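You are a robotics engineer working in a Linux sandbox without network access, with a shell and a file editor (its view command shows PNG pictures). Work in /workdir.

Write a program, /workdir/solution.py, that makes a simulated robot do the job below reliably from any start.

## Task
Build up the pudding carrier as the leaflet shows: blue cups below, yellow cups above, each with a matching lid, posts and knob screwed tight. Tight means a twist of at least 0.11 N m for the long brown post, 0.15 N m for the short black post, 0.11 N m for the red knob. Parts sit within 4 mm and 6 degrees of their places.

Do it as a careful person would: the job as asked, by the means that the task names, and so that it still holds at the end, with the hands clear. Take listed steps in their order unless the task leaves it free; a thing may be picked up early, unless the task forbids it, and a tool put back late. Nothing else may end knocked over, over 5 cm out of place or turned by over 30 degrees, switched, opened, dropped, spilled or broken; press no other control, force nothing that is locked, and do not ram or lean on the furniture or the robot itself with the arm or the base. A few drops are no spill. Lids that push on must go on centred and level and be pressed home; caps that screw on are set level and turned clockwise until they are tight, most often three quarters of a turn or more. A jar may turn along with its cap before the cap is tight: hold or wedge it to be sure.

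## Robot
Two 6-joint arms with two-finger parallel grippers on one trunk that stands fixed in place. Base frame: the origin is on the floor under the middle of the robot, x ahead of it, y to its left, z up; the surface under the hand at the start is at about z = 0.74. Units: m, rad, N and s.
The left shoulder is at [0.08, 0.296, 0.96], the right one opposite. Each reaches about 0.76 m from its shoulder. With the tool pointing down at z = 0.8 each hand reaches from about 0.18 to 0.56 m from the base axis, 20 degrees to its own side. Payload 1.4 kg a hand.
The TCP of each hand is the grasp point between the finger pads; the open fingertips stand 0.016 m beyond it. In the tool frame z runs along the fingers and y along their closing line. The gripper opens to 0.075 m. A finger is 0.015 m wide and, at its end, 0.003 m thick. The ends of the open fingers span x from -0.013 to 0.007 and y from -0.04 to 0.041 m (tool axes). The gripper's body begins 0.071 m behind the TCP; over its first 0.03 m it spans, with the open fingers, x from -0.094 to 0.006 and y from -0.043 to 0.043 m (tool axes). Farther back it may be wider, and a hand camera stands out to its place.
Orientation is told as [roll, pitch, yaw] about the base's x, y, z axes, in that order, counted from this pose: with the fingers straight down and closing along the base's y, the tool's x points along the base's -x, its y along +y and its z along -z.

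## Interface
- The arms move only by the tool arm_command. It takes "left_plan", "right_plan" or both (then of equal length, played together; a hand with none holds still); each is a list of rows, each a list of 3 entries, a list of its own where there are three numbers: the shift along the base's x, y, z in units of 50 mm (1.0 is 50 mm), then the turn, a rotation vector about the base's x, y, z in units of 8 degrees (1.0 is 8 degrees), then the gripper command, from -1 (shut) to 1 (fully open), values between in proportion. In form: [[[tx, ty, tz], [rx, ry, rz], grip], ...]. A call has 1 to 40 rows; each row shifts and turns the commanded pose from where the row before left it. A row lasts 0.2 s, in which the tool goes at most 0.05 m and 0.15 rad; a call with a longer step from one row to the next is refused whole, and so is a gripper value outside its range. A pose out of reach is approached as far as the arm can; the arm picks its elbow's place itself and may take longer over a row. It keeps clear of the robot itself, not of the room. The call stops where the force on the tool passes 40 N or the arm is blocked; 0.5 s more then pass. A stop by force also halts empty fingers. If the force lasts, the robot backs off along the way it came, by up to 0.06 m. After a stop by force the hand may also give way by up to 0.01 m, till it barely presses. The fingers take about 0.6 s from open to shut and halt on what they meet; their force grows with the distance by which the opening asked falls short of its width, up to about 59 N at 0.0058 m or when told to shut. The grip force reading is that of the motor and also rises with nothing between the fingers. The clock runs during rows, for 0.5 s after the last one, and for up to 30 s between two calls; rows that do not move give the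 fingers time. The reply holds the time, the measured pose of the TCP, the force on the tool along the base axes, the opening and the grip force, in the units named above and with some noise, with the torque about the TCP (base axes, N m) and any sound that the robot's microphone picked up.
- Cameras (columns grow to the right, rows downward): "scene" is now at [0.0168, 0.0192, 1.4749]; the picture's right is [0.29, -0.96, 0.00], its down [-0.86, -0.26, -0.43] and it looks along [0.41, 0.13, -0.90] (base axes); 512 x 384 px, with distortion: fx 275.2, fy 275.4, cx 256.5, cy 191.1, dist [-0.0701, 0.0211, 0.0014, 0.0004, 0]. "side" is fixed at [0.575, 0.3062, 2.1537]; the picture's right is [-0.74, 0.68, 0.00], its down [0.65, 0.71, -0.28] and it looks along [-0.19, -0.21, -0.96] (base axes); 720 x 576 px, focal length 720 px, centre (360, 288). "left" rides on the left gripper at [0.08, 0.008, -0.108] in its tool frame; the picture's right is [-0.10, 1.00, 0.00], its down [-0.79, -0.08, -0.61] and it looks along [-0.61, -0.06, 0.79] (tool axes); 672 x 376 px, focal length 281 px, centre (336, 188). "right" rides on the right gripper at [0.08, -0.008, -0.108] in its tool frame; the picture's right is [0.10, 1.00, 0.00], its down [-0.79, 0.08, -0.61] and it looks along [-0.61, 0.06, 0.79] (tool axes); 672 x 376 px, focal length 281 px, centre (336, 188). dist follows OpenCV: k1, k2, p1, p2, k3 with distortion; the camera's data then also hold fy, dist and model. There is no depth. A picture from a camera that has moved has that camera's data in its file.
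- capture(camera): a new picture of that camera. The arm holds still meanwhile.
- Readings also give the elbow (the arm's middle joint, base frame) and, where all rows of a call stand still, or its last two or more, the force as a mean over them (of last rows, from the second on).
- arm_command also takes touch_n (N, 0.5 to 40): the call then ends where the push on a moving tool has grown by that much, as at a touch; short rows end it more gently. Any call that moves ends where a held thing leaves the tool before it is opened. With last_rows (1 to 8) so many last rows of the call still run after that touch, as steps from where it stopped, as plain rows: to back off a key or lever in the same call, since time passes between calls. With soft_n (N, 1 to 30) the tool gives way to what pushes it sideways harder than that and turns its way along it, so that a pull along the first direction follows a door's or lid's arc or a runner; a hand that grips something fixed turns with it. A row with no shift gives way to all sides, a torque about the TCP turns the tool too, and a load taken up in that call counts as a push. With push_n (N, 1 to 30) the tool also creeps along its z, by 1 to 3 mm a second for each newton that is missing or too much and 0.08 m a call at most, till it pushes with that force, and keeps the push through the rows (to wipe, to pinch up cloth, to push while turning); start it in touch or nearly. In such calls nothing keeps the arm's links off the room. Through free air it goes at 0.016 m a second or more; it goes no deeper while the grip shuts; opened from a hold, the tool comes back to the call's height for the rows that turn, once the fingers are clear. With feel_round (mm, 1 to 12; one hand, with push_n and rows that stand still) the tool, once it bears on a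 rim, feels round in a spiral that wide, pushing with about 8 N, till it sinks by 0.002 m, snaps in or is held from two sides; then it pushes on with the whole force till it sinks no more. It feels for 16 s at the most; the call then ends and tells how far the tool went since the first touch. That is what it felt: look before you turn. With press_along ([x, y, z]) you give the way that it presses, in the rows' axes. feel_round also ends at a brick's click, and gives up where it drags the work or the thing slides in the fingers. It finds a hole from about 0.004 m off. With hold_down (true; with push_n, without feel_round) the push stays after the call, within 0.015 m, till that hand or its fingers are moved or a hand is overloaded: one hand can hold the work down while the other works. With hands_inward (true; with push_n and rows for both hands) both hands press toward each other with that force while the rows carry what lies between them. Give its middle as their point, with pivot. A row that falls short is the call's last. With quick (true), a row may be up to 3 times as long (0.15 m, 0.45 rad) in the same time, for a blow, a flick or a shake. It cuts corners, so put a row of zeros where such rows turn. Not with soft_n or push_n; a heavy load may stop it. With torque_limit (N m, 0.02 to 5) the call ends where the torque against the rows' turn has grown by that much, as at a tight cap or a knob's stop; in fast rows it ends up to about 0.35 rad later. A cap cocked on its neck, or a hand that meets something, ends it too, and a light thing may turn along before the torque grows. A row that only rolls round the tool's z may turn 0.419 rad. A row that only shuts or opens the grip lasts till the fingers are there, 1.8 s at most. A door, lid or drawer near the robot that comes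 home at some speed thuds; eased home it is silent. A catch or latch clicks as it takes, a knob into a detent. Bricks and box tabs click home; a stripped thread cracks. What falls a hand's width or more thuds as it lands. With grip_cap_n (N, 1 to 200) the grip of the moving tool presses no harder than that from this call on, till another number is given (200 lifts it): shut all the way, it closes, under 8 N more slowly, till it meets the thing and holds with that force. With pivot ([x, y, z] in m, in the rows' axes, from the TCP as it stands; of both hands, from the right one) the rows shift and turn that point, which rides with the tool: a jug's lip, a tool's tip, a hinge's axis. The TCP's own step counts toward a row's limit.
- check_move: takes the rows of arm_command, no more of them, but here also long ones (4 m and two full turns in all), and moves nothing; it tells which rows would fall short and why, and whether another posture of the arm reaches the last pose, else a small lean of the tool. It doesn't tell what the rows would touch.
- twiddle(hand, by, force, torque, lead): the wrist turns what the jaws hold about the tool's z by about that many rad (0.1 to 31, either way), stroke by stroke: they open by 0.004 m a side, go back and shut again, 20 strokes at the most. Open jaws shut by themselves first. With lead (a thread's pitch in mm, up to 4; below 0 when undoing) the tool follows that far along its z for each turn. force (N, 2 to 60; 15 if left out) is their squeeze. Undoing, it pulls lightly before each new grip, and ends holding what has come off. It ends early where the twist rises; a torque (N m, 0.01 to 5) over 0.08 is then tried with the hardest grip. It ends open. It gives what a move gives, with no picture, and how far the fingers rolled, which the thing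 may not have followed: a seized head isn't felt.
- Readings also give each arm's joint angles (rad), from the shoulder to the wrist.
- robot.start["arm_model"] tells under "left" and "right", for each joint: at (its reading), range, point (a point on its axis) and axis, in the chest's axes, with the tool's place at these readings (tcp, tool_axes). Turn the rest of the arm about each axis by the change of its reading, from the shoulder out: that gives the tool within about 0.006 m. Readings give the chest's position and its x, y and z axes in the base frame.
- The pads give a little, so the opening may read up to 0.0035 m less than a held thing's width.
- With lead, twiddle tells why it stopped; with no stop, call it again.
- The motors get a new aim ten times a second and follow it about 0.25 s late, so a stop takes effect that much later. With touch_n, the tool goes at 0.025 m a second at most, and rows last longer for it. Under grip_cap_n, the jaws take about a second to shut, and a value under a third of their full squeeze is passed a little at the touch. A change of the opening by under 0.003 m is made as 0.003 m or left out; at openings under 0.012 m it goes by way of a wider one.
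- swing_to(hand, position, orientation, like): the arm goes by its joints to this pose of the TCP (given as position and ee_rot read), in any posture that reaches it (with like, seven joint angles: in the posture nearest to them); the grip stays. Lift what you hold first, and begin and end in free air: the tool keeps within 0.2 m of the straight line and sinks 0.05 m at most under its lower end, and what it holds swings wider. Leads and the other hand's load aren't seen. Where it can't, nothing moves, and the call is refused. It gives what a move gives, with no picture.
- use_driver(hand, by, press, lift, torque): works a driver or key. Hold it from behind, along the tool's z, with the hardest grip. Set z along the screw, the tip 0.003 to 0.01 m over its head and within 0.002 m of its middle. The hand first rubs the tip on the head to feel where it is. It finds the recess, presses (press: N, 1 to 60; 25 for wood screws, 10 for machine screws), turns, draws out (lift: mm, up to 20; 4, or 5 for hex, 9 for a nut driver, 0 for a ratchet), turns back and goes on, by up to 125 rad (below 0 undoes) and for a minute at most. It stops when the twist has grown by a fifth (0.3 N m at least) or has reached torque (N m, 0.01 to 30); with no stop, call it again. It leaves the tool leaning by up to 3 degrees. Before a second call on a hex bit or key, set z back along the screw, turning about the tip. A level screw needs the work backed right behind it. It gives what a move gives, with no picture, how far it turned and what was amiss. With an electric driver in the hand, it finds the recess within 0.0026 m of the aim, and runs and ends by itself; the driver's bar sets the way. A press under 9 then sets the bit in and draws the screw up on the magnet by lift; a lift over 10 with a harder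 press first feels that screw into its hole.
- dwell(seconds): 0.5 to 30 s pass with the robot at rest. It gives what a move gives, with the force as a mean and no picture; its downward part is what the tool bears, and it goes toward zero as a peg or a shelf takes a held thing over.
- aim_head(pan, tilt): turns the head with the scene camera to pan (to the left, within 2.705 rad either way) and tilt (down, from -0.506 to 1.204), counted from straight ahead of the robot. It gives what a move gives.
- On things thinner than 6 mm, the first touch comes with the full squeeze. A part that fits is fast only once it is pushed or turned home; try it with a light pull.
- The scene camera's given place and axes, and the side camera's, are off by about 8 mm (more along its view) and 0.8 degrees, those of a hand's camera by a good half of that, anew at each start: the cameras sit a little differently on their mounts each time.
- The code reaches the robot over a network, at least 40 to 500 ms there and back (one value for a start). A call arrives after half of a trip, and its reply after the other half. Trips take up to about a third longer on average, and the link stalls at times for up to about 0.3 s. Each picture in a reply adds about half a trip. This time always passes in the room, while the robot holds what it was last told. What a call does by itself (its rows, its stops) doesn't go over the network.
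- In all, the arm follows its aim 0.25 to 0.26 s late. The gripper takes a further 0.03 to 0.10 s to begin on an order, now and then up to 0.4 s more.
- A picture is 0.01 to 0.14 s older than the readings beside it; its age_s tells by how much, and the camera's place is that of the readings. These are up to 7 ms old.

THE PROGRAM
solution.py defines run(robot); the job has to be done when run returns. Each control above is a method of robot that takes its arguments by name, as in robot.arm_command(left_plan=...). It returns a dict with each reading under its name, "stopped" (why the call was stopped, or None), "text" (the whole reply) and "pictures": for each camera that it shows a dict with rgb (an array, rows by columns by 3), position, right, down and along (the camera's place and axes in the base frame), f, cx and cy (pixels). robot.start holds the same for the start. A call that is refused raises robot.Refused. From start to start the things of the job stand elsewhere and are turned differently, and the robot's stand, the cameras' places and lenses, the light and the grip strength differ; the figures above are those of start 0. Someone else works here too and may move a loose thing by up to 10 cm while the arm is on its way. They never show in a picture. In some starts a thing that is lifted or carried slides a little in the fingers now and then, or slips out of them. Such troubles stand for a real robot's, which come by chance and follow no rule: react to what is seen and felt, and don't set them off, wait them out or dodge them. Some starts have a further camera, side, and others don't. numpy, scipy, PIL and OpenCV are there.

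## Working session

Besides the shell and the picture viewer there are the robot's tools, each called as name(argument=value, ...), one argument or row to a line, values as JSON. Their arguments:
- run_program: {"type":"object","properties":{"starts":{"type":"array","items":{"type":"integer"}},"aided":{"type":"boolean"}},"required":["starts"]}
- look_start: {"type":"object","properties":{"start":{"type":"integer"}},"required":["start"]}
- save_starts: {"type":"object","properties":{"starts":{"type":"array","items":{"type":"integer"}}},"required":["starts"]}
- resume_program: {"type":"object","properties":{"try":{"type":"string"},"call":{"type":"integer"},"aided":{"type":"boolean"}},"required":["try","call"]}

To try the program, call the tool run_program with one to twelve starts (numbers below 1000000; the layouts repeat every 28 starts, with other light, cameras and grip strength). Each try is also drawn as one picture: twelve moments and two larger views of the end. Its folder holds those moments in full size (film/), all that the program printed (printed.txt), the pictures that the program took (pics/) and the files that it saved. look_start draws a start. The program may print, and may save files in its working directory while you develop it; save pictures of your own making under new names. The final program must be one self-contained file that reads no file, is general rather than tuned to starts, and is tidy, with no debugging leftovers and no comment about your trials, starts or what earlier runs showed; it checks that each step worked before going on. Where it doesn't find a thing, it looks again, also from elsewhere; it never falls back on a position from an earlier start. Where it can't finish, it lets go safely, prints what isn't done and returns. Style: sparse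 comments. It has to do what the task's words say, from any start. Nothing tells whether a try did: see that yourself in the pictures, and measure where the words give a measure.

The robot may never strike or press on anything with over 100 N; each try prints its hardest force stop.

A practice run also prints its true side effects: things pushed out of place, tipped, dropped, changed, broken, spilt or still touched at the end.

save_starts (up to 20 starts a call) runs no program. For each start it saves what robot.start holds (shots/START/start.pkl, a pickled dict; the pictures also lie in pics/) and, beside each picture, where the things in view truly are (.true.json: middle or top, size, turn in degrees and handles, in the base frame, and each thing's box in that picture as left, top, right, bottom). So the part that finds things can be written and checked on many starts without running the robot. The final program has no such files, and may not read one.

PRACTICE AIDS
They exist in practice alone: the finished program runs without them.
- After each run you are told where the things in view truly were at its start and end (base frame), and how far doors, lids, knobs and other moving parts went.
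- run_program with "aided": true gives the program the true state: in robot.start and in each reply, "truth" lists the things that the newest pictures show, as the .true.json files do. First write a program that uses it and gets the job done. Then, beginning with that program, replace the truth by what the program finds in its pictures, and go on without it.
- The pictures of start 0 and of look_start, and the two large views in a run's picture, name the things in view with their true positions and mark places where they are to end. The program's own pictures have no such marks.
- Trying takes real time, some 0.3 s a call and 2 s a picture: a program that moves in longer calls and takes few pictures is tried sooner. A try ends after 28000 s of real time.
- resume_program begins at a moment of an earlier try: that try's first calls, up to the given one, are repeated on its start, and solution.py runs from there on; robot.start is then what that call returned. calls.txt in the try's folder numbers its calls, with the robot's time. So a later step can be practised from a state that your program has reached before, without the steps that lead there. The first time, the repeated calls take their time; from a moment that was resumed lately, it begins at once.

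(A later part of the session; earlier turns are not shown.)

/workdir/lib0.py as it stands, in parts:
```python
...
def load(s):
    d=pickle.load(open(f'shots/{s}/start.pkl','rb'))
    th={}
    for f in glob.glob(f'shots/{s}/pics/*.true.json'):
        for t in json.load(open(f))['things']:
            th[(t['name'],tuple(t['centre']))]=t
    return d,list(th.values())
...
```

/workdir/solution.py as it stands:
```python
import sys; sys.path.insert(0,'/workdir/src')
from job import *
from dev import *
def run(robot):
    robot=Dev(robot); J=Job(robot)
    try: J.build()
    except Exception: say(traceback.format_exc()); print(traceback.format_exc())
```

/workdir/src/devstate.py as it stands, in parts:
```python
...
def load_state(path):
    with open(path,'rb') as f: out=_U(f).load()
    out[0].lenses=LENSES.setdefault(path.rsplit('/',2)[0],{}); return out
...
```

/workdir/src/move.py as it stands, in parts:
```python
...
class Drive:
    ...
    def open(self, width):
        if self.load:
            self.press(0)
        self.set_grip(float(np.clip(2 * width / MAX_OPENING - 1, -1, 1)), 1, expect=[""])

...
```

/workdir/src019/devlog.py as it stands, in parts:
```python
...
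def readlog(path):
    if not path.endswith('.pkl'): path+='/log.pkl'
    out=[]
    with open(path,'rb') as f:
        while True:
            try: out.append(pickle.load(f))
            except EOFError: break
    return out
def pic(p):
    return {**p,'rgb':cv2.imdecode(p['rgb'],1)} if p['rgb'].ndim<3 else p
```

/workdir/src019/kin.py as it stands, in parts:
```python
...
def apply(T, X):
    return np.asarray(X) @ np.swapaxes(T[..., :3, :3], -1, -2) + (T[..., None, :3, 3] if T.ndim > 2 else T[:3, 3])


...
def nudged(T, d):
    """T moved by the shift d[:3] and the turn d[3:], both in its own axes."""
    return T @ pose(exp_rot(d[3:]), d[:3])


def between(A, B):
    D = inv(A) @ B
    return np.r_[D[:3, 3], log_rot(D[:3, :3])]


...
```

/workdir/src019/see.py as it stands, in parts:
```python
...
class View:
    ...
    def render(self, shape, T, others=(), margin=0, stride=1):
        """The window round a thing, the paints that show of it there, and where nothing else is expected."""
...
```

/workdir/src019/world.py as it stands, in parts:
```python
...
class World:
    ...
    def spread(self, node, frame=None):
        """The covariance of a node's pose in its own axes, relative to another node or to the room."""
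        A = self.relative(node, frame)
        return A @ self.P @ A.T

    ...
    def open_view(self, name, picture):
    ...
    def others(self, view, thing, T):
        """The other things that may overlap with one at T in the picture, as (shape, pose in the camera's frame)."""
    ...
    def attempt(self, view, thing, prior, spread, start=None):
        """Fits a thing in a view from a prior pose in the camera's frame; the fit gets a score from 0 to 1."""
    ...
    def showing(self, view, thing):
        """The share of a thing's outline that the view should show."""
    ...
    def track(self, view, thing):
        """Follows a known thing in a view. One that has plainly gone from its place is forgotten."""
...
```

View /workdir/start0/pics/000_scene.png

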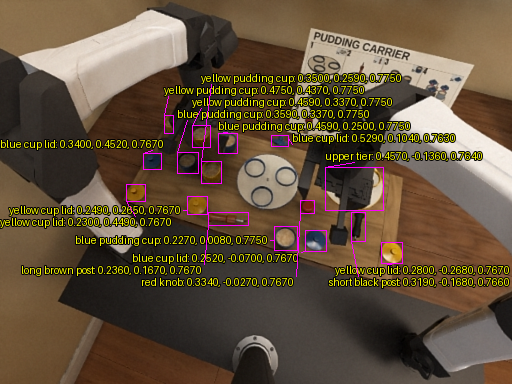

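```bash
cd /workdir; cat t_p1.py; cat t_replay19.py; cat src/devview.py src/devlog.py src/devstate.py; cat t_cp.py; ls runs | tail -30
```

```text
import sys; sys.path.insert(0,'src')
from plan import *; from devview import *; from lib0 import load
import time
np.set_printoptions(precision=2,suppress=True,linewidth=200)
LAY=pickle.load(open('v/layouts.pkl','rb'))
def build(s):
    d,truth=load(s); b,L=LAY[s]
    W=World(); feed(W,d)
    def add(n,T): t=Thing(KINDS[n],T,W.allot(np.eye(6)*1e-8)); W.things.append(t); return t
    add('base',pose(None,(*b,BOARD)))
    for n,T in L:
        T=shifted(T,UP*max(0,TABLE-T[2,3]-KINDS[n].shape.lowest(tilt_of(T)))); add(n,T)
    return W,b
def steps_of(b):
    rings=[pose(None,(*(b+c/1000),0)) for c in RING_CENTRES]; tz=0.767+.072
    steps=[('long post',pose(None,(*b,0.767)))]+[('blue cup',shifted(r,0.767*UP)) for r in rings[::-1]]+[('blue lid',shifted(r,(0.767+.036)*UP)) for r in rings[::-1]]+[('tier',pose(None,(*b,tz)))]
    return steps+[('yellow cup',shifted(r,(tz+.003)*UP)) for r in rings[::-1]]+[('yellow lid',shifted(r,(tz+.039)*UP)) for r in rings[::-1]]+[('short post',pose(None,(*b,tz+.02))),('knob',pose(None,(*b,tz+.084)))]
def desc(t): return '%s(%.2f,%.2f t%.0f)'%(t.kind.name,*t.middle[:2],np.degrees(tilt_of(t.T)))
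if __name__=='__main__':
  P=None
  for s in map(int,sys.argv[1:]):
    W,b=build(s); t0=time.time(); P=P or Planner(W); P.world=W; res=[]; S=steps_of(b); done=[W.things[0]]
    for t in W.things[1:]:
        k=max(i for i,(n,g) in enumerate(S) if n==t.kind.name); later=W.things+[Thing(KINDS[n],g,None) for n,g in S[:k]]
        with P.imagining(later): c=P.taking_cost(t)
        if c>3.5:
            now=P.taking_cost(t)
            if now+.5<c or not np.isfinite(c):
                leg=P.route(t,S[k][1],later); res.append('STAGE %s %.1f/%.1f leg %.1f;'%(desc(t),c,now,leg.cost))
                if leg: t.T=leg.end
    for n,g in S:
        t=min([t for t in W.of(n) if t not in done],key=P.taking_cost); out=desc(t); show=False
        for i in range(4):
            leg=P.route(t,g)
            if not leg: out+=' NONE'; show=True; break
            out+=' %.1f%s'%(leg.cost,leg.hand[0]); show|=leg.cost>4.5
            if leg.end is g: break
            t.T=leg.end; out+='>t%.0f'%np.degrees(tilt_of(t.T))
        if show: res.append(out+';')
        t.T=g; done.append(t)
    print(s,b,'%.0fs'%(time.time()-t0),' '.join(res),flush=True)
import sys,os,shutil; run=sys.argv[1]; sys.path.insert(0,'/workdir/src019')
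src=open('/workdir/runs/%s/solution.py'%run).read().replace('/workdir/src','/workdir/src019')
from devlog import *; from devstate import *; import look, dev
L=[x for x in readlog('/workdir/runs/'+run) if not x[0].startswith('note')]
class Fake:
    class Refused(Exception): pass
    n=0
    def rep(s,d): return {**d,'pictures':{c:pic(p) for c,p in d['pictures'].items()}}
    def __getattr__(s,name):
        def f(**kw):
            s.n+=1
            if L[s.n][0]!=name: print('DIVERGED',s.n); os._exit(0)
            return s.rep(L[s.n][2])
        return f
F=Fake(); F.start=F.rep(L[0][2]); os.makedirs('/workdir/runs/%s/w'%run,exist_ok=True); os.makedirs('/tmp/rp'+run,exist_ok=True); os.chdir('/tmp/rp'+run)
old=look.Scout.look
def new(s,camera,only=None):
    save_state(s.world,'/workdir/runs/%s/w/%04d.pkl'%(run,F.n+1),camera,only); return old(s,camera,only)
look.Scout.look=new; dev.Dev.drawn=lambda *a:None; dev.Dev.put=lambda *a:None
g={}; exec(src,g); g['run'](F); print(run,'done',F.n)
from world import *
from devlog import *
def overlay(W,view,s=1,gamma=.7,things=None):
    im=cv2.resize((255*(view.rgb[...,::-1]/255)**gamma).astype(np.uint8),None,fx=s,fy=s,interpolation=cv2.INTER_CUBIC)
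    c=cv2.resize((view.cover<8).astype(np.uint8),im.shape[1::-1],interpolation=cv2.INTER_NEAREST); im[(c!=cv2.erode(c,np.ones((2,2))))]=(255,255,0)
    back=inv(view.camera.pose)
    for t in things or W.things:
        T=back@t.pose
        if apply(T,t.shape.middle)[2]<.03: continue
        e=view.edges(t.shape,T,W.others(view,t,T))
        for u in e.uv:
            x,y=np.round((u+.5)*s-.5).astype(int); im[y:y+1+(s>1.5),x:x+1+(s>1.5)]=(0,255,0) if t.seen_at==W.clock else (255,0,255)
    return im[::-1,::-1].copy() if view.rgb.shape[1]==672 else im
NAMES={'blue cup lid':'blue lid','yellow cup lid':'yellow lid','blue pudding cup':'blue cup','yellow pudding cup':'yellow cup','long brown post':'long post','short black post':'short post','red knob':'knob','upper tier':'tier'}
def compare(W,truth):
    out=[];used=set()
    for t in truth:
        n=NAMES.get(t['name']); c=np.array(t['centre']); L=W.of(n)
        b=min(L,key=lambda x:np.linalg.norm(x.middle-c)) if L else None
        if b is None or np.linalg.norm(b.middle-c)>.04: out.append((n,None,None,t,None)); continue
        used.add(b); out.append((n,(b.middle-c)*1000,np.degrees(tilt_of(b.pose))-t['tilt'],t,b))
    return out,[t for t in W.things if t not in used and t.kind.name!='base']
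def feed(W,rep,cmd=None):
    for h in SIDE:
        q=ik(h,read_pose(rep,h))[0]; lag=ik(h,cmd[h])[0]-q if cmd and h in cmd else np.zeros(6)
        W.move_arm(h,q,lag,rep[h+'_grip_width'])
CLOCK=[None]
def say(*a):
    def f(x):
        if isinstance(x,np.ndarray): return np.array2string(x,precision=3 if np.abs(x).max()<2 and x.size==3 else 1,suppress_small=True,max_line_width=200)
        if isinstance(x,(float,np.floating)): return '%.2f'%x
        return str(x)
    r=CLOCK[0]
    with open('dev.txt','a') as o: print(('%d|%.0f'%(r.n,r.t) if r else ''),*map(f,a),file=o)
import pickle, time, cv2, numpy as np
class Logged:
    def __init__(s, robot):
        s.r=robot; s.start=robot.start; s.Refused=robot.Refused; s.f=open('log.pkl','wb'); s.n=0
        s.put('start',{},robot.start)
    def put(s,name,kw,rep):
        d=dict(rep)
        d['pictures']={c:{**p,'rgb':cv2.imencode('.png',p['rgb'])[1]} for c,p in rep.get('pictures',{}).items()}
        pickle.dump((name,kw,d),s.f); s.f.flush()
    def note(s,tag,**kw):
        pickle.dump(('note:'+tag,kw,{}),s.f); s.f.flush()
    def __getattr__(s,name):
        def f(**kw):
            s.n+=1
            rep=getattr(s.r,name)(**kw); s.put(name,kw,rep); return rep
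        return f
def readlog(path):
    if not path.endswith('.pkl'): path+='/log.pkl'
    out=[]
    with open(path,'rb') as f:
        while True:
            try: out.append(pickle.load(f))
            except EOFError: break
    return out
def pic(p):
    return {**p,'rgb':cv2.imdecode(p['rgb'],1)} if p['rgb'].ndim<3 else p
import pickle
from world import *
class _P(pickle.Pickler):
    def persistent_id(s,o):
        if isinstance(o,Kind): return ('k',o.name)
        if isinstance(o,Shape): return ('s',next(n for n,k in KINDS.items() if k.shape is o))
        if isinstance(o,(Lens,Edges)): return ('n',0)
class _U(pickle.Unpickler):
    def persistent_load(s,p): return KINDS[p[1]] if p[0]=='k' else KINDS[p[1]].shape if p[0]=='s' else None
def save_state(W,path,*more):
    with open(path,'wb') as f: _P(f).dump((W,*more))
def load_state(path):
    with open(path,'rb') as f: out=_U(f).load()
    out[0].lenses=LENSES.setdefault(path.rsplit('/',2)[0],{}); return out
LENSES={}
import sys; sys.path.insert(0,'/workdir/src')
from job import *
import pickle
np.set_printoptions(precision=3,suppress=True,linewidth=200)
def cp(run,n):
    job=pickle.load(open('/workdir/runs/%s/cp_%04d.pkl'%(run,n),'rb'))
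    P=type(job.planner)(job.world); job.planner.grips,job.planner.skins=P.grips,P.skins
    for t in job.world.things: t.kind=KINDS[t.kind.name]; t.shape=t.kind.shape
    return job
def show(J):
    for t in J.world.things: print(t.kind.name,t.middle,round(np.degrees(tilt_of(t.pose))),t.sightings,'placed' if t.placed else 'held' if t.held else '')
006_start2
007_start0
008_start2
008_start5
009_start0
009_start2
010_start2
011_start2
012_start0
012_start2
013_start0
014_start0
014_start18
015_start0
016_start0
017_start0
017_start15
017_start18
017_start2
018_start15
019_start0
019_start12
019_start15
019_start18
019_start20
019_start25
019_start6
019_start9
020_start25
021_start6
```

```bash
cd /workdir; cat runs/021_start6/solution.py; cat runs/021_start6/dev.txt | cut -c1-200 | head -70; grep -v checkpoint runs/019_start6/dev.txt | cut -c1-220 | head -60
```

```text
import sys; sys.path.insert(0,'/workdir/src')
from job import *
from dev import *
def run(robot):
    J=Job(Dev(robot)); J.survey(); P=J.planner; h='left'; D=J.drives[h]; out=[]
    p=P.spots(J.world.of('knob')[0])[0]; print(p)
    T=tool_pose((*p,BOARD+.016+.03)); J.travel(h,D.arm.joints(T)[0]); D.close(30)
    D.go(shifted(T,(0,0,-.06)),SLOW,touching=True); a0=D.aim.copy()
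    for j in range(6):
        for d in (-.025,.025,-.025,.025,0):
            D.send([a0+d*np.eye(6)[j]],4,touching=True,expect=['']); r=D.reply
            out.append((j,D.aim.copy(),D.arm.q.copy(),np.r_[r[h+'_force'],r[h+'_torque']]))
    D.go(T); pickle.dump(out,open('probe.pkl','wb'))
32|67 take long post left [0.274 0.178 0.757] cost 6.87 tilt 103.14 tool 14.82 [ 0.302 -0.007  0.768]
39|85   closed 24.00 left [ 1.152 -0.766  0.396]
41|87   in hand True 0.75 [   58.7    -0.5   -12.7  -175.2 -1219.1   227.7] [ 0.9  0.6  0.6  7.  10.5  3.4]
43|91   in hand True 0.71 [   58.7    -0.5   -12.5  -174.5 -1217.9   227.8] [0.8 0.6 0.5 6.  6.4 3.4]
45|93   in hand True 0.72 [   58.7    -0.5   -12.6  -174.4 -1217.6   227.8] [0.7 0.6 0.4 5.5 5.1 3.3]
46|95   down [-2.8  3.1 -0.4]
49|98 take long post right [ 0.337 -0.04   0.766] cost 1.12 tilt 90.68 tool 20.68 [0.48  0.048 0.767]
57|114   closed 24.10 left [ 0.374  1.645 -0.269]
59|116   in hand True 0.79 [   56.8     1.4    30.8  -246.  -1931.8   188.6] [ 1.3  0.7  0.5  7.4 19.7  4.7]
61|122   in hand True 0.65 [   56.7     1.5    30.8  -246.2 -1934.    188.7] [ 1.   0.6  0.4  6.4 16.2  4.7]
63|124   in hand True 0.65 [   56.7     1.5    30.7  -246.8 -1935.8   188.7] [ 0.9  0.6  0.4  5.9 13.9  4.6]
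65|127   over [-0.544  0.048  0.275] [ 0.8  0.4  0.5  4.3 13.8  4.2] turn [-0.2 -0.8 54.8]
66|129   slid [1.3 1.1 3.7] turn [ 0.2 -0.5 54.9]
67|130   slid [1.5 0.9 3.7] turn [ 0.3 -0.5 55.2]
70|133   set long post True 0.73 [2.2 3.4 0.2 0. ] [1.4 1.7 3.4]
70|133 screw long post left 150.00 10.00
83|165   stroke 0.06 149.7  150 None Tz 0.03 F 14 [-179, -90, -24, -82] z 16.1 base [-0.4 -0. ] -0.9
92|185   stroke 0.06 149.4  299 None Tz 0.06 F 15 [32, -90, -24, -82] z 15.6 base [-0.1  0.5] -0.9
101|209   stroke 0.06 149.2  448 None Tz 0.05 F 10 [-116, -90, -24, -82] z 15.2 base [-0.   0.5] -0.9
108|230   stroke 0.06 149.3  598 None Tz 0.04 F 14 [95, -90, -24, -82] z 14.8 base [-0.5  0.9] -1.7
115|252   stroke 0.06 149.6  747 None Tz 0.06 F 10 [-54, -90, -24, -82] z 14.4 base [-0.7  0.7] -1.6
122|274   stroke 0.06 149.5  897 None Tz 0.07 F 14 [157, -90, -24, -82] z 13.9 base [-0.6  0.9] -1.7
129|294   stroke 0.06 149.3 1046 None Tz 0.04 F 15 [7, -90, -24, -82] z 13.5 base [-0.5  1.6] -1.6
137|315   stroke 0.06 149.5 1196 None Tz 0.05 F 14 [-141, -90, -24, -82] z 13.1 base [-0.5  1.2] -1.6
144|338   stroke 0.06 149.2 1345 None Tz 0.05 F 15 [69, -90, -24, -82] z 12.7 base [-0.4  1.6] -1.6
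153|356   stroke 0.06  79.3 1424 trip Tz -0.05 F 14 [-10, -90, -24, -82] z 12.4 base [-0.9  1.5] -1.7
162|367   stroke 0.07   1.4 1425 trip Tz -0.04 F 47 [-11, -90, -24, -82] z 12.1 base [-1.2  1.3] -2.5
169|376   stroke 0.10   5.6 1431 trip Tz -0.06 F 47 [-17, -90, -24, -82] z 12.0 base [0. 2.] -4.2
176|384   stroke 0.13   1.3 1432 trip Tz -0.03 F 47 [-18, -90, -24, -82] z 11.9 base [0.4 2.4] -4.3
181|390   stroke 0.16   3.0 1435 trip Tz -0.05 F 47 [-20, -90, -24, -82] z 11.7 base [-0.1  1.6] -4.4
188|399   stroke 0.19   3.0 1438 trip Tz -0.05 F 48 [-23, -90, -24, -82] z 11.6 base [-0.2  2. ] -4.4
197|411   stroke 0.22  13.5 1452 trip Tz -0.04 F 47 [-36, -90, -24, -82] z 11.5 base [0.  4.3] -7.4
198|414 take blue cup left [ 0.326 -0.161  0.775] cost 0.09 tilt 0.05 tool 19.98 [0.513 0.094 0.767]
205|427   closed 54.20 left [ 0.328 -1.115  0.016]
207|428   in hand False 0.65 [    8.2     0.2    26.6 -2038.3 -2026.7   358.9] [ 1.6  1.6  1.5 40.2 40.3  8.4]
209|435   in hand True 0.81 [    9.      0.2    26.7 -2033.2 -2020.1   362.2] [0.4 0.6 0.7 5.6 7.4 8.4]
211|438   in hand True 0.75 [    9.2     0.2    26.5 -2032.2 -2020.1   364.7] [0.4 0.5 0.7 4.  5.5 8.3]
212|440   over [0.77  0.377 1.484]
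213|441   down [-1.87   1.759 -0.167]
216|444   set blue cup True 0.81 [ 1.6 -1.1  0.2  0. ] [-0.954  1.335 -1.122]
216|444 stage short post [ 0.68  -0.077  0.752] inf
216|444 take short post right [ 0.68  -0.077  0.752] cost 9.28 tilt 91.38 tool 44.07 [ 0.339 -0.054  0.754]
225|473   closed 20.80 left [ 1.259 -0.9   -0.889]
227|475   in hand True 0.83 [ -39.6    0.4   47.1 2626.2  504.2 1301.7] [0.7 0.6 1.2 8.3 9.2 3.6]
229|484   in hand True 0.79 [ -39.9    0.5   47.2 2625.5  504.1 1302.2] [0.6 0.5 1.1 6.6 7.3 3.6]
231|486   in hand True 0.80 [ -40.1    0.5   47.5 2624.7  503.9 1303.1] [0.6 0.5 1.  5.9 6.3 3.5]
232|487   down [-1.362  0.589 -1.132]
235|490 take blue cup left [0.349 0.244 0.775] cost 0.09 tilt 0.11 tool 19.89 [0.501 0.003 0.767]
242|506   closed 54.20 left [ 0.957 -0.619  1.146]
244|508   in hand True 0.60 [    8.2    -0.     26.  -2295.9 -1758.4   377.9] [0.5 0.7 0.7 7.  7.5 8.3]
246|515   in hand False 0.60 [    8.2    -0.     26.  -2295.9 -1758.4   378. ] [0.5 0.7 0.7 7.  7.5 8.3]
248|517   in hand False 0.60 [    8.2    -0.     26.  -2295.7 -1758.5   378. ] [0.5 0.7 0.7 7.  7.5 8.3]
253|523   over [ 2.1 -1.5 -1. ]
255|526   down [-0.205  1.061  1.864]
258|529   set blue cup True 0.74 [ 0.7 -1.1  0.3  0. ] [ 0.682 -0.287 -1.11 ]
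258|529 take blue cup left [0.588 0.33  0.775] cost 0.16 tilt 0.13 tool 29.87 [0.427 0.061 0.767]
264|543   closed 54.20 left [ 1.507  0.044 -0.301]
266|545   in hand True 0.70 [   13.      0.9    26.7  1329.6 -2306.5  -346.1] [0.5 0.6 0.7 6.9 8.8 8.1]
268|551   in hand False 0.70 [   13.1     0.9    26.7  1329.3 -2306.6  -346.1] [0.5 0.6 0.6 6.9 8.8 8.1]
270|553   in hand False 0.70 [   13.1     0.9    26.7  1329.2 -2306.6  -346.1] [0.5 0.6 0.6 6.9 8.8 8.1]cat: runs/021_start6/dev.txt: No such file or directory
```

```bash
cd /workdir; cat v/replay.txt | grep done; ls runs/019_start*/w | wc -l; cat > t_sc.py <<'EOF'
import sys,glob; sys.path.insert(0,'/workdir/src019')
from devlog import *; from devstate import *
run=sys.argv[1]
L=[x for x in readlog('/workdir/runs/'+run) if not x[0].startswith('note')]
out=[]; rnd=np.random.default_rng(0)
def main_share(view,kind,T,others):
    pixels = view.lens.f[0] * kind.shape.radius / max(apply(T, kind.shape.middle)[2], 0.05)
    window, paint, empty = view.render(kind.shape, T, others, 8, int(pixels / 14) + 1)
    m=paint==kind.paint
    return view.planes[kind.paint][window][m].sum()/(m.sum()+3)
for f in sorted(glob.glob('/workdir/runs/%s/w/*.pkl'%run)):
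    n=int(f[-8:-4])
    if n>=len(L): break
    W,cam,only=load_state(f)
    if cam=='scene' or (only is not None and n%3): continue
    W.clock+=1; view=W.open_view(cam,pic(L[n][2]['pictures'][cam])); view.doubtful=[]
    for t in W.of('base'): W.track(view,t)
    for t in W.things:
        if t.parent is None: continue
        sh=W.showing(view,t)
        if sh<.3: continue
        prior=inv(view.camera.pose)@t.pose; S=W.spread(t,view.camera)
        for wrong in (0,1):
            if wrong and rnd.random()>.35: continue
            a=rnd.random()*6.28; p=nudged(prior,np.r_[.007*np.cos(a),.007*np.sin(a),0,0,0,0]) if wrong else prior
            fit=W.attempt(view,t,p,S)
            if fit: out.append((run,n,t.kind.name,t.held,wrong,sh,fit.size,fit.count,fit.share,fit.likeness,main_share(view,t.kind,fit.T,W.others(view,t,fit.T)),np.linalg.norm(between(prior,fit.T)[:3])))
pickle.dump(out,open('v/sc_%s.pkl'%run,'wb')); print(run,len(out))
EOF
ps aux | grep t_replay | head -5
```

```text
019_start15 done 441
019_start18 done 626
019_start20 done 614
019_start6 done 599
019_start9 done 595
019_start12 done 612
1162
agent     5762  0.0  0.0   3528  2360 ?        S    00:31   0:00 xargs -P2 -n1 python3 t_replay19.py
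agent     5978  0.0  0.0   4320  2620 ?        S    00:36   0:00 grep t_replay
```

```bash
cd /workdir; sleep 100; time (printf '%s\n' 019_start6 019_start9 019_start12 019_start18 019_start20 019_start15 | xargs -P2 -n1 python3 t_sc.py); cat > t_sc2.py <<'EOF'
import pickle,glob,numpy as np
np.set_printoptions(precision=2,suppress=True,linewidth=200)
R=[r for f in glob.glob('v/sc_*.pkl') for r in pickle.load(open(f,'rb'))]
for held in (True,False):
  for n in sorted({r[2] for r in R}):
    for wrong in (0,1):
        A=np.array([r[5:] for r in R if r[2]==n and r[3]==held and r[4]==wrong and r[6]>12 and r[7]>25 and (not wrong or r[11]<.003)])
        if len(A): print('held' if held else 'plcd',n.ljust(10),wrong,'%4d'%len(A),'share',np.percentile(A[:,3],[2,10,50,90]),'like',np.percentile(A[:,4],[2,10,50,90]),'main',np.percentile(A[:,5],[2,10,50,90]))
EOF
python3 t_sc2.py
```

```text
019_start9 345
019_start6 383
019_start12 401
019_start18 414
019_start15 269
019_start20 396
held blue cup   0   58 share [0.33 0.44 0.65 0.81] like [0.11 0.13 0.54 0.86] main [0.24 0.43 0.79 0.89]
held blue cup   1    7 share [0.54 0.61 0.7  0.78] like [0.14 0.15 0.62 0.82] main [0.54 0.64 0.75 0.9 ]
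held blue lid   0   62 share [0.64 0.7  0.87 0.94] like [0.7  0.85 0.93 0.99] main [0.68 0.83 0.92 0.97]
held blue lid   1    7 share [0.67 0.71 0.85 0.94] like [0.77 0.83 0.9  0.95] main [0.76 0.81 0.88 0.93]
held long post  0   24 share [0.56 0.6  0.7  0.8 ] like [0.42 0.43 0.61 0.81] main [0.42 0.49 0.61 0.81]
held long post  1    4 share [0.67 0.68 0.73 0.77] like [0.59 0.65 0.81 0.85] main [0.62 0.67 0.81 0.85]
held short post 0   24 share [0.68 0.71 0.83 0.9 ] like [0.59 0.62 0.73 0.84] main [0.64 0.65 0.73 0.83]
held short post 1    2 share [0.82 0.82 0.86 0.9 ] like [0.66 0.67 0.69 0.71] main [0.65 0.66 0.68 0.71]
held tier       0   32 share [0.39 0.65 0.75 0.76] like [0.4  0.72 0.77 0.85] main [0.53 0.7  0.86 0.89]
held tier       1    5 share [0.66 0.66 0.75 0.76] like [0.7  0.71 0.76 0.84] main [0.77 0.8  0.85 0.87]
held yellow cup 0   48 share [0.52 0.56 0.7  0.81] like [-0.18  0.1   0.47  0.92] main [0.81 0.82 0.88 0.95]
held yellow cup 1    4 share [0.46 0.49 0.64 0.75] like [0.45 0.49 0.77 0.96] main [0.83 0.83 0.89 0.95]
held yellow lid 0   45 share [0.75 0.82 0.89 0.95] like [0.81 0.84 0.95 0.98] main [0.82 0.84 0.95 0.97]
held yellow lid 1    3 share [0.88 0.88 0.89 0.92] like [0.83 0.85 0.94 0.97] main [0.83 0.84 0.92 0.97]
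plcd blue cup   0  200 share [0.11 0.45 0.79 0.9 ] like [0.09 0.31 0.77 0.94] main [0.27 0.52 0.76 0.92]
plcd blue cup   1    5 share [0.83 0.84 0.88 0.89] like [0.64 0.65 0.72 0.81] main [0.52 0.57 0.7  0.79]
plcd blue lid   0   96 share [0.15 0.7  0.9  0.95] like [0.67 0.86 0.98 1.  ] main [0.65 0.83 0.96 0.99]
plcd blue lid   1    4 share [0.85 0.86 0.9  0.93] like [0.96 0.96 0.97 0.98] main [0.94 0.94 0.96 0.96]
plcd long post  0  190 share [0.44 0.52 0.73 0.79] like [-0.27  0.36  0.57  0.76] main [0.24 0.4  0.58 0.75]
plcd short post 0   67 share [0.   0.04 0.74 0.84] like [-0.12  0.02  0.67  0.76] main [0.   0.1  0.67 0.75]
plcd short post 1    4 share [0.55 0.56 0.66 0.8 ] like [0.47 0.48 0.61 0.73] main [0.61 0.62 0.66 0.72]
plcd tier       0  126 share [0.21 0.44 0.62 0.76] like [0.33 0.54 0.69 0.81] main [0.29 0.57 0.75 0.86]
plcd tier       1    7 share [0.24 0.3  0.53 0.77] like [0.38 0.46 0.6  0.79] main [0.47 0.53 0.77 0.84]
plcd yellow cup 0  216 share [0.01 0.07 0.75 0.91] like [0.08 0.18 0.7  0.91] main [0.06 0.21 0.86 0.94]
plcd yellow cup 1    7 share [0.39 0.49 0.81 0.92] like [0.38 0.54 0.78 0.8 ] main [0.74 0.76 0.82 0.91]
plcd yellow lid 0  225 share [0.02 0.1  0.8  0.91] like [0.12 0.57 0.94 0.99] main [0.37 0.7  0.93 0.98]
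plcd yellow lid 1   11 share [0.29 0.53 0.81 0.84] like [0.77 0.78 0.91 0.98] main [0.76 0.77 0.92 0.97]
real	1m11.955s
user	2m18.269s
sys	0m1.193s
```

```bash
cd /workdir; sed -i 's/r\[11\]<.003/r[11]>.004/' t_sc2.py; python3 t_sc2.py | grep ' 1 '; python3 - <<'EOF'
import pickle,glob,numpy as np
R=[r for f in glob.glob('v/sc_*.pkl') for r in pickle.load(open(f,'rb'))]
import collections
D=collections.defaultdict(list)
for r in R:
    if not r[4] and r[6]>12 and r[7]>25 and r[8]<.42: D[r[0][4:]].append('%d:%s%s'%(r[1],r[2][0]+r[2].split()[-1][0],'H' if r[3] else ''))
for k,v in D.items(): print(k,' '.join(v))
EOF
```

```text
held blue cup   1   10 share [0.04 0.08 0.13 0.19] like [0.06 0.1  0.35 0.51] main [0.19 0.22 0.64 0.77]
held blue lid   1    9 share [0.07 0.07 0.12 0.27] like [0.67 0.68 0.79 0.91] main [0.73 0.73 0.82 0.89]
held short post 1    7 share [0.06 0.08 0.12 0.21] like [0.37 0.43 0.5  0.58] main [0.51 0.56 0.62 0.67]
held tier       1    4 share [0.07 0.08 0.08 0.13] like [0.4  0.4  0.42 0.45] main [0.63 0.66 0.75 0.76]
held yellow cup 1    9 share [0.13 0.14 0.19 0.34] like [0.13 0.17 0.31 0.91] main [0.55 0.71 0.79 0.91]
held yellow lid 1    8 share [0.05 0.05 0.09 0.19] like [0.76 0.77 0.84 0.88] main [0.76 0.77 0.85 0.89]
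plcd blue cup   1   73 share [0.05 0.06 0.12 0.33] like [0.08 0.11 0.58 0.8 ] main [0.12 0.31 0.63 0.83]
plcd blue lid   1   21 share [0.05 0.05 0.09 0.26] like [0.38 0.72 0.83 0.95] main [0.36 0.69 0.86 0.94]
plcd long post  1   57 share [0.03 0.04 0.09 0.16] like [0.09 0.26 0.43 0.59] main [0.24 0.29 0.45 0.57]
plcd short post 1   24 share [0.01 0.09 0.13 0.25] like [0.01 0.11 0.5  0.69] main [0.   0.15 0.52 0.68]
plcd tier       1   29 share [0.07 0.08 0.11 0.31] like [0.21 0.34 0.41 0.62] main [0.04 0.3  0.59 0.73]
plcd yellow cup 1   71 share [0.02 0.05 0.16 0.59] like [0.07 0.14 0.48 0.85] main [0.08 0.22 0.72 0.91]
plcd yellow lid 1   77 share [0.   0.02 0.12 0.6 ] like [0.03 0.32 0.79 0.97] main [0.11 0.4  0.8  0.96]
start20 230:lp 272:bc 288:bc 307:ttH 435:yc 435:yl 458:yc 460:yc 469:yc 483:bl 487:yc 489:bc 495:bc 497:yl 510:yl 510:sp 510:yl 510:yl 510:tt 546:yc 546:yc 546:yc 552:yc 552:yc 552:tt 561:yc 561:yc 561:yl 561:tt 570:yc 570:yc 570:yc 570:yl 579:yc 579:yc 585:yc 585:yc 585:yl 594:yc 603:yc
start12 427:tt 464:tt 476:yc 478:yc 540:yl 540:tt 540:yc 540:yl 552:tt 552:yl 561:yl 561:yc 570:yl 570:yc 570:yc 570:yl 576:yl 576:yc 576:yc 576:yc 576:yl 585:yl 585:yl 585:yc 585:yc 591:yl 591:tt 591:yc 591:yc 591:yc 591:yl 600:yc 600:yc 600:yc 606:yl 606:yc 606:yc 612:tt 612:yc
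start6 207:bcH 248:bcH 317:bc 439:bc 441:bl 443:bl 443:tt 443:bl 449:bl 490:yc 496:bl 568:yl 568:yl 570:yl 570:yc 581:yl 581:yl 581:sp 592:yl 592:sp 594:sp
start18 265:bc 290:bc 308:bc 419:yc 419:tt 419:yc 466:tt 495:yl 495:yl 495:yl 495:sp 499:yl 499:yc 499:yl 499:sp 501:yl 501:yc 501:yl 501:sp 504:yl 504:yl 504:sp 515:yl 515:yl 515:sp 520:yl 520:sp 522:yl 522:yc 522:yl 522:sp 531:sp 564:yc 570:yl 579:yl 606:yc
start9 220:lp 245:bcH 306:bc 387:bl 409:yc 513:yc 540:yc 549:yl 558:yl
start15 123:bcH 125:bcH 254:bc 269:bc 271:bl 278:bc 284:bc 288:bc 307:bc 314:bc
```

```bash
cd /workdir; cat m.py; python3 m.py 019_start20 2 1 458 489 546 570; grep -v checkpoint runs/019_start20/dev.txt | awk -F'|' '$1>=425 && $1<=575' | cut -c1-200
```

```text
import sys,cv2,numpy as np
# m.py run cols scale n n n ... -> v/m.png montage of overlays
run,cols,sc=sys.argv[1],int(sys.argv[2]),float(sys.argv[3]); ims=[]
for n in sys.argv[4:]:
    r=run
    if ':' in n: r,n=n.split(':')
    im=cv2.imread('runs/%s/o/%04d.jpg'%(r,int(n))); im=cv2.resize(im,(int(672*sc),int(376*sc)),interpolation=cv2.INTER_AREA if sc<1 else cv2.INTER_CUBIC); cv2.putText(im,n,(4,16),0,.55,(255,255,255),2); ims.append(im)
while len(ims)%cols: ims.append(0*ims[0])
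cv2.imwrite('v/m.png',np.vstack([np.hstack(ims[i:i+cols]) for i in range(0,len(ims),cols)]))
431|773   closed 15.10 left [1.464 1.264 0.217]
433|774   in hand True 0.81 [    6.7     0.3    29.1  2748.9 -1133.6  -448.9] [ 0.6  0.6  0.7 13.6 13.9  8. ]
435|781   in hand True 0.96 [    6.6     0.3    29.3  2752.4 -1136.   -448.8] [ 0.5  0.5  0.6  9.8 10.2  8. ]
437|783   in hand True 0.87 [    6.5     0.3    29.4  2754.1 -1137.4  -449.1] [0.4 0.4 0.5 8.  8.5 8. ]
439|786   over [0.696 0.277 1.089]
441|788   down [ 2.1  0.8 -1. ]
444|792   set yellow lid True 0.83 [2.9 0.3 1.6 0. ] [2.7 1.  0.3]
444|792 take yellow lid left [0.405 0.246 0.767] cost 0.66 tilt 0.76 tool 29.25 [ 0.411 -0.092  0.877]
454|811   closed 15.10 left [ 1.271 -0.166  0.788]
456|812   in hand True 0.87 [    9.9    -0.2    27.5 -1939.9 -1936.6   490.5] [ 0.4  0.9  0.7 11.2  9.4  7.9]
458|817   in hand True 0.88 [    9.9    -0.1    27.8 -1941.5 -1939.9   493.7] [0.4 0.7 0.6 8.7 7.6 7.9]
460|819   in hand True 0.90 [    9.9    -0.2    28.  -1942.1 -1940.3   493. ] [0.4 0.6 0.6 7.7 6.7 7.9]
465|825   over [ 1.305 -0.405  0.541]
466|827   down [ 1.3 -2.1  1.1]
469|830   set yellow lid True 0.92 [ 1.3 -0.2  2.   0. ] [ 1.062 -0.741 -0.223]
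469|830 take short post right [ 0.272 -0.349  0.757] cost 8.43 tilt 106.50 tool 13.69 [ 0.299 -0.196  0.768]
477|850   closed 21.10 left [ 0.416 -1.435  0.16 ]
479|852   in hand True 0.84 [   49.7    -0.6    -8.8  -179.6 -1212.8   229.4] [0.7 0.5 0.5 7.6 7.8 3.1]
481|856   in hand True 0.87 [   49.7    -0.6    -8.6  -179.  -1213.6   230. ] [0.5 0.5 0.4 6.2 5.7 3. ]
483|858   in hand True 0.85 [   49.7    -0.5    -8.6  -178.7 -1213.3   230.1] [0.5 0.5 0.3 5.6 4.8 3. ]
484|860   down [-3.  -0.3 -1.6]
487|863 take short post right [ 0.319 -0.227  0.764] cost 1.98 tilt 92.03 tool 12.04 [ 0.463 -0.098  0.859]
493|872   closed 21.10 left [-0.274 -0.082  0.618]
495|874   in hand True 0.88 [   50.8    -0.2    18.6  -235.7 -1745.1   187.5] [ 1.3  0.6  0.4  8.8 20.2  3.1]
497|880   in hand True 0.79 [   50.7    -0.1    18.8  -236.1 -1750.    187.1] [ 1.1  0.5  0.3  7.4 16.4  3.1]
499|882   in hand True 0.79 [   50.8    -0.1    18.8  -236.  -1750.9   187.1] [ 0.9  0.5  0.3  6.7 14.2  3.1]
500|884   over [0.4   0.632 0.43 ] [ 0.9  0.5  0.5  5.4 14.2  4. ] turn [-0.1  0.1 64.6]
501|886   slid [2.3 0.3 3.3] turn [-0.1 -0.8 64.8]
502|887   slid [ 2.6 -0.1  3.1] turn [-0.1 -1.1 64.8]
505|890   set short post True 0.80 [1.5 3.1 0.4 0. ] [1.4 0.6 3.1]
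505|890 screw short post right 150.00 5.00
514|908 SETBACK the grip missed the short post
516|911 screw short post right 150.00 5.00
527|933   stroke 0.06 149.8  150 None Tz 0.08 F 18 [45, -103, -171, 12] z 107.9 base [-3.1  4. ] -8.6 tier -5.3
536|953   stroke 0.06 149.5  299 None Tz 0.02 F 19 [21, -128, 39, 12] z 107.3 base [-2.   3.4] -11.5 tier -8.1
544|974   stroke 0.06 149.8  449 None Tz 0.07 F 17 [9, -139, -111, 12] z 107.4 base [-2.2  4.1] -17.2 tier -13.8
552|997   stroke 0.06 149.7  599 None Tz 0.08 F 17 [3, -146, 100, 12] z 107.1 base [-2.   3.5] -20.9 tier -17.7
561|1021   stroke 0.06 149.8  749 None Tz 0.07 F 17 [-16, -165, -50, 12] z 104.5 base [1.6 6.9] -28.0 tier -24.4
570|1044   stroke 0.06 149.5  898 None Tz 0.03 F 17 [-33, 179, 161, 12] z 105.8 base [2.  5.1] -35.0 tier -33.3
```

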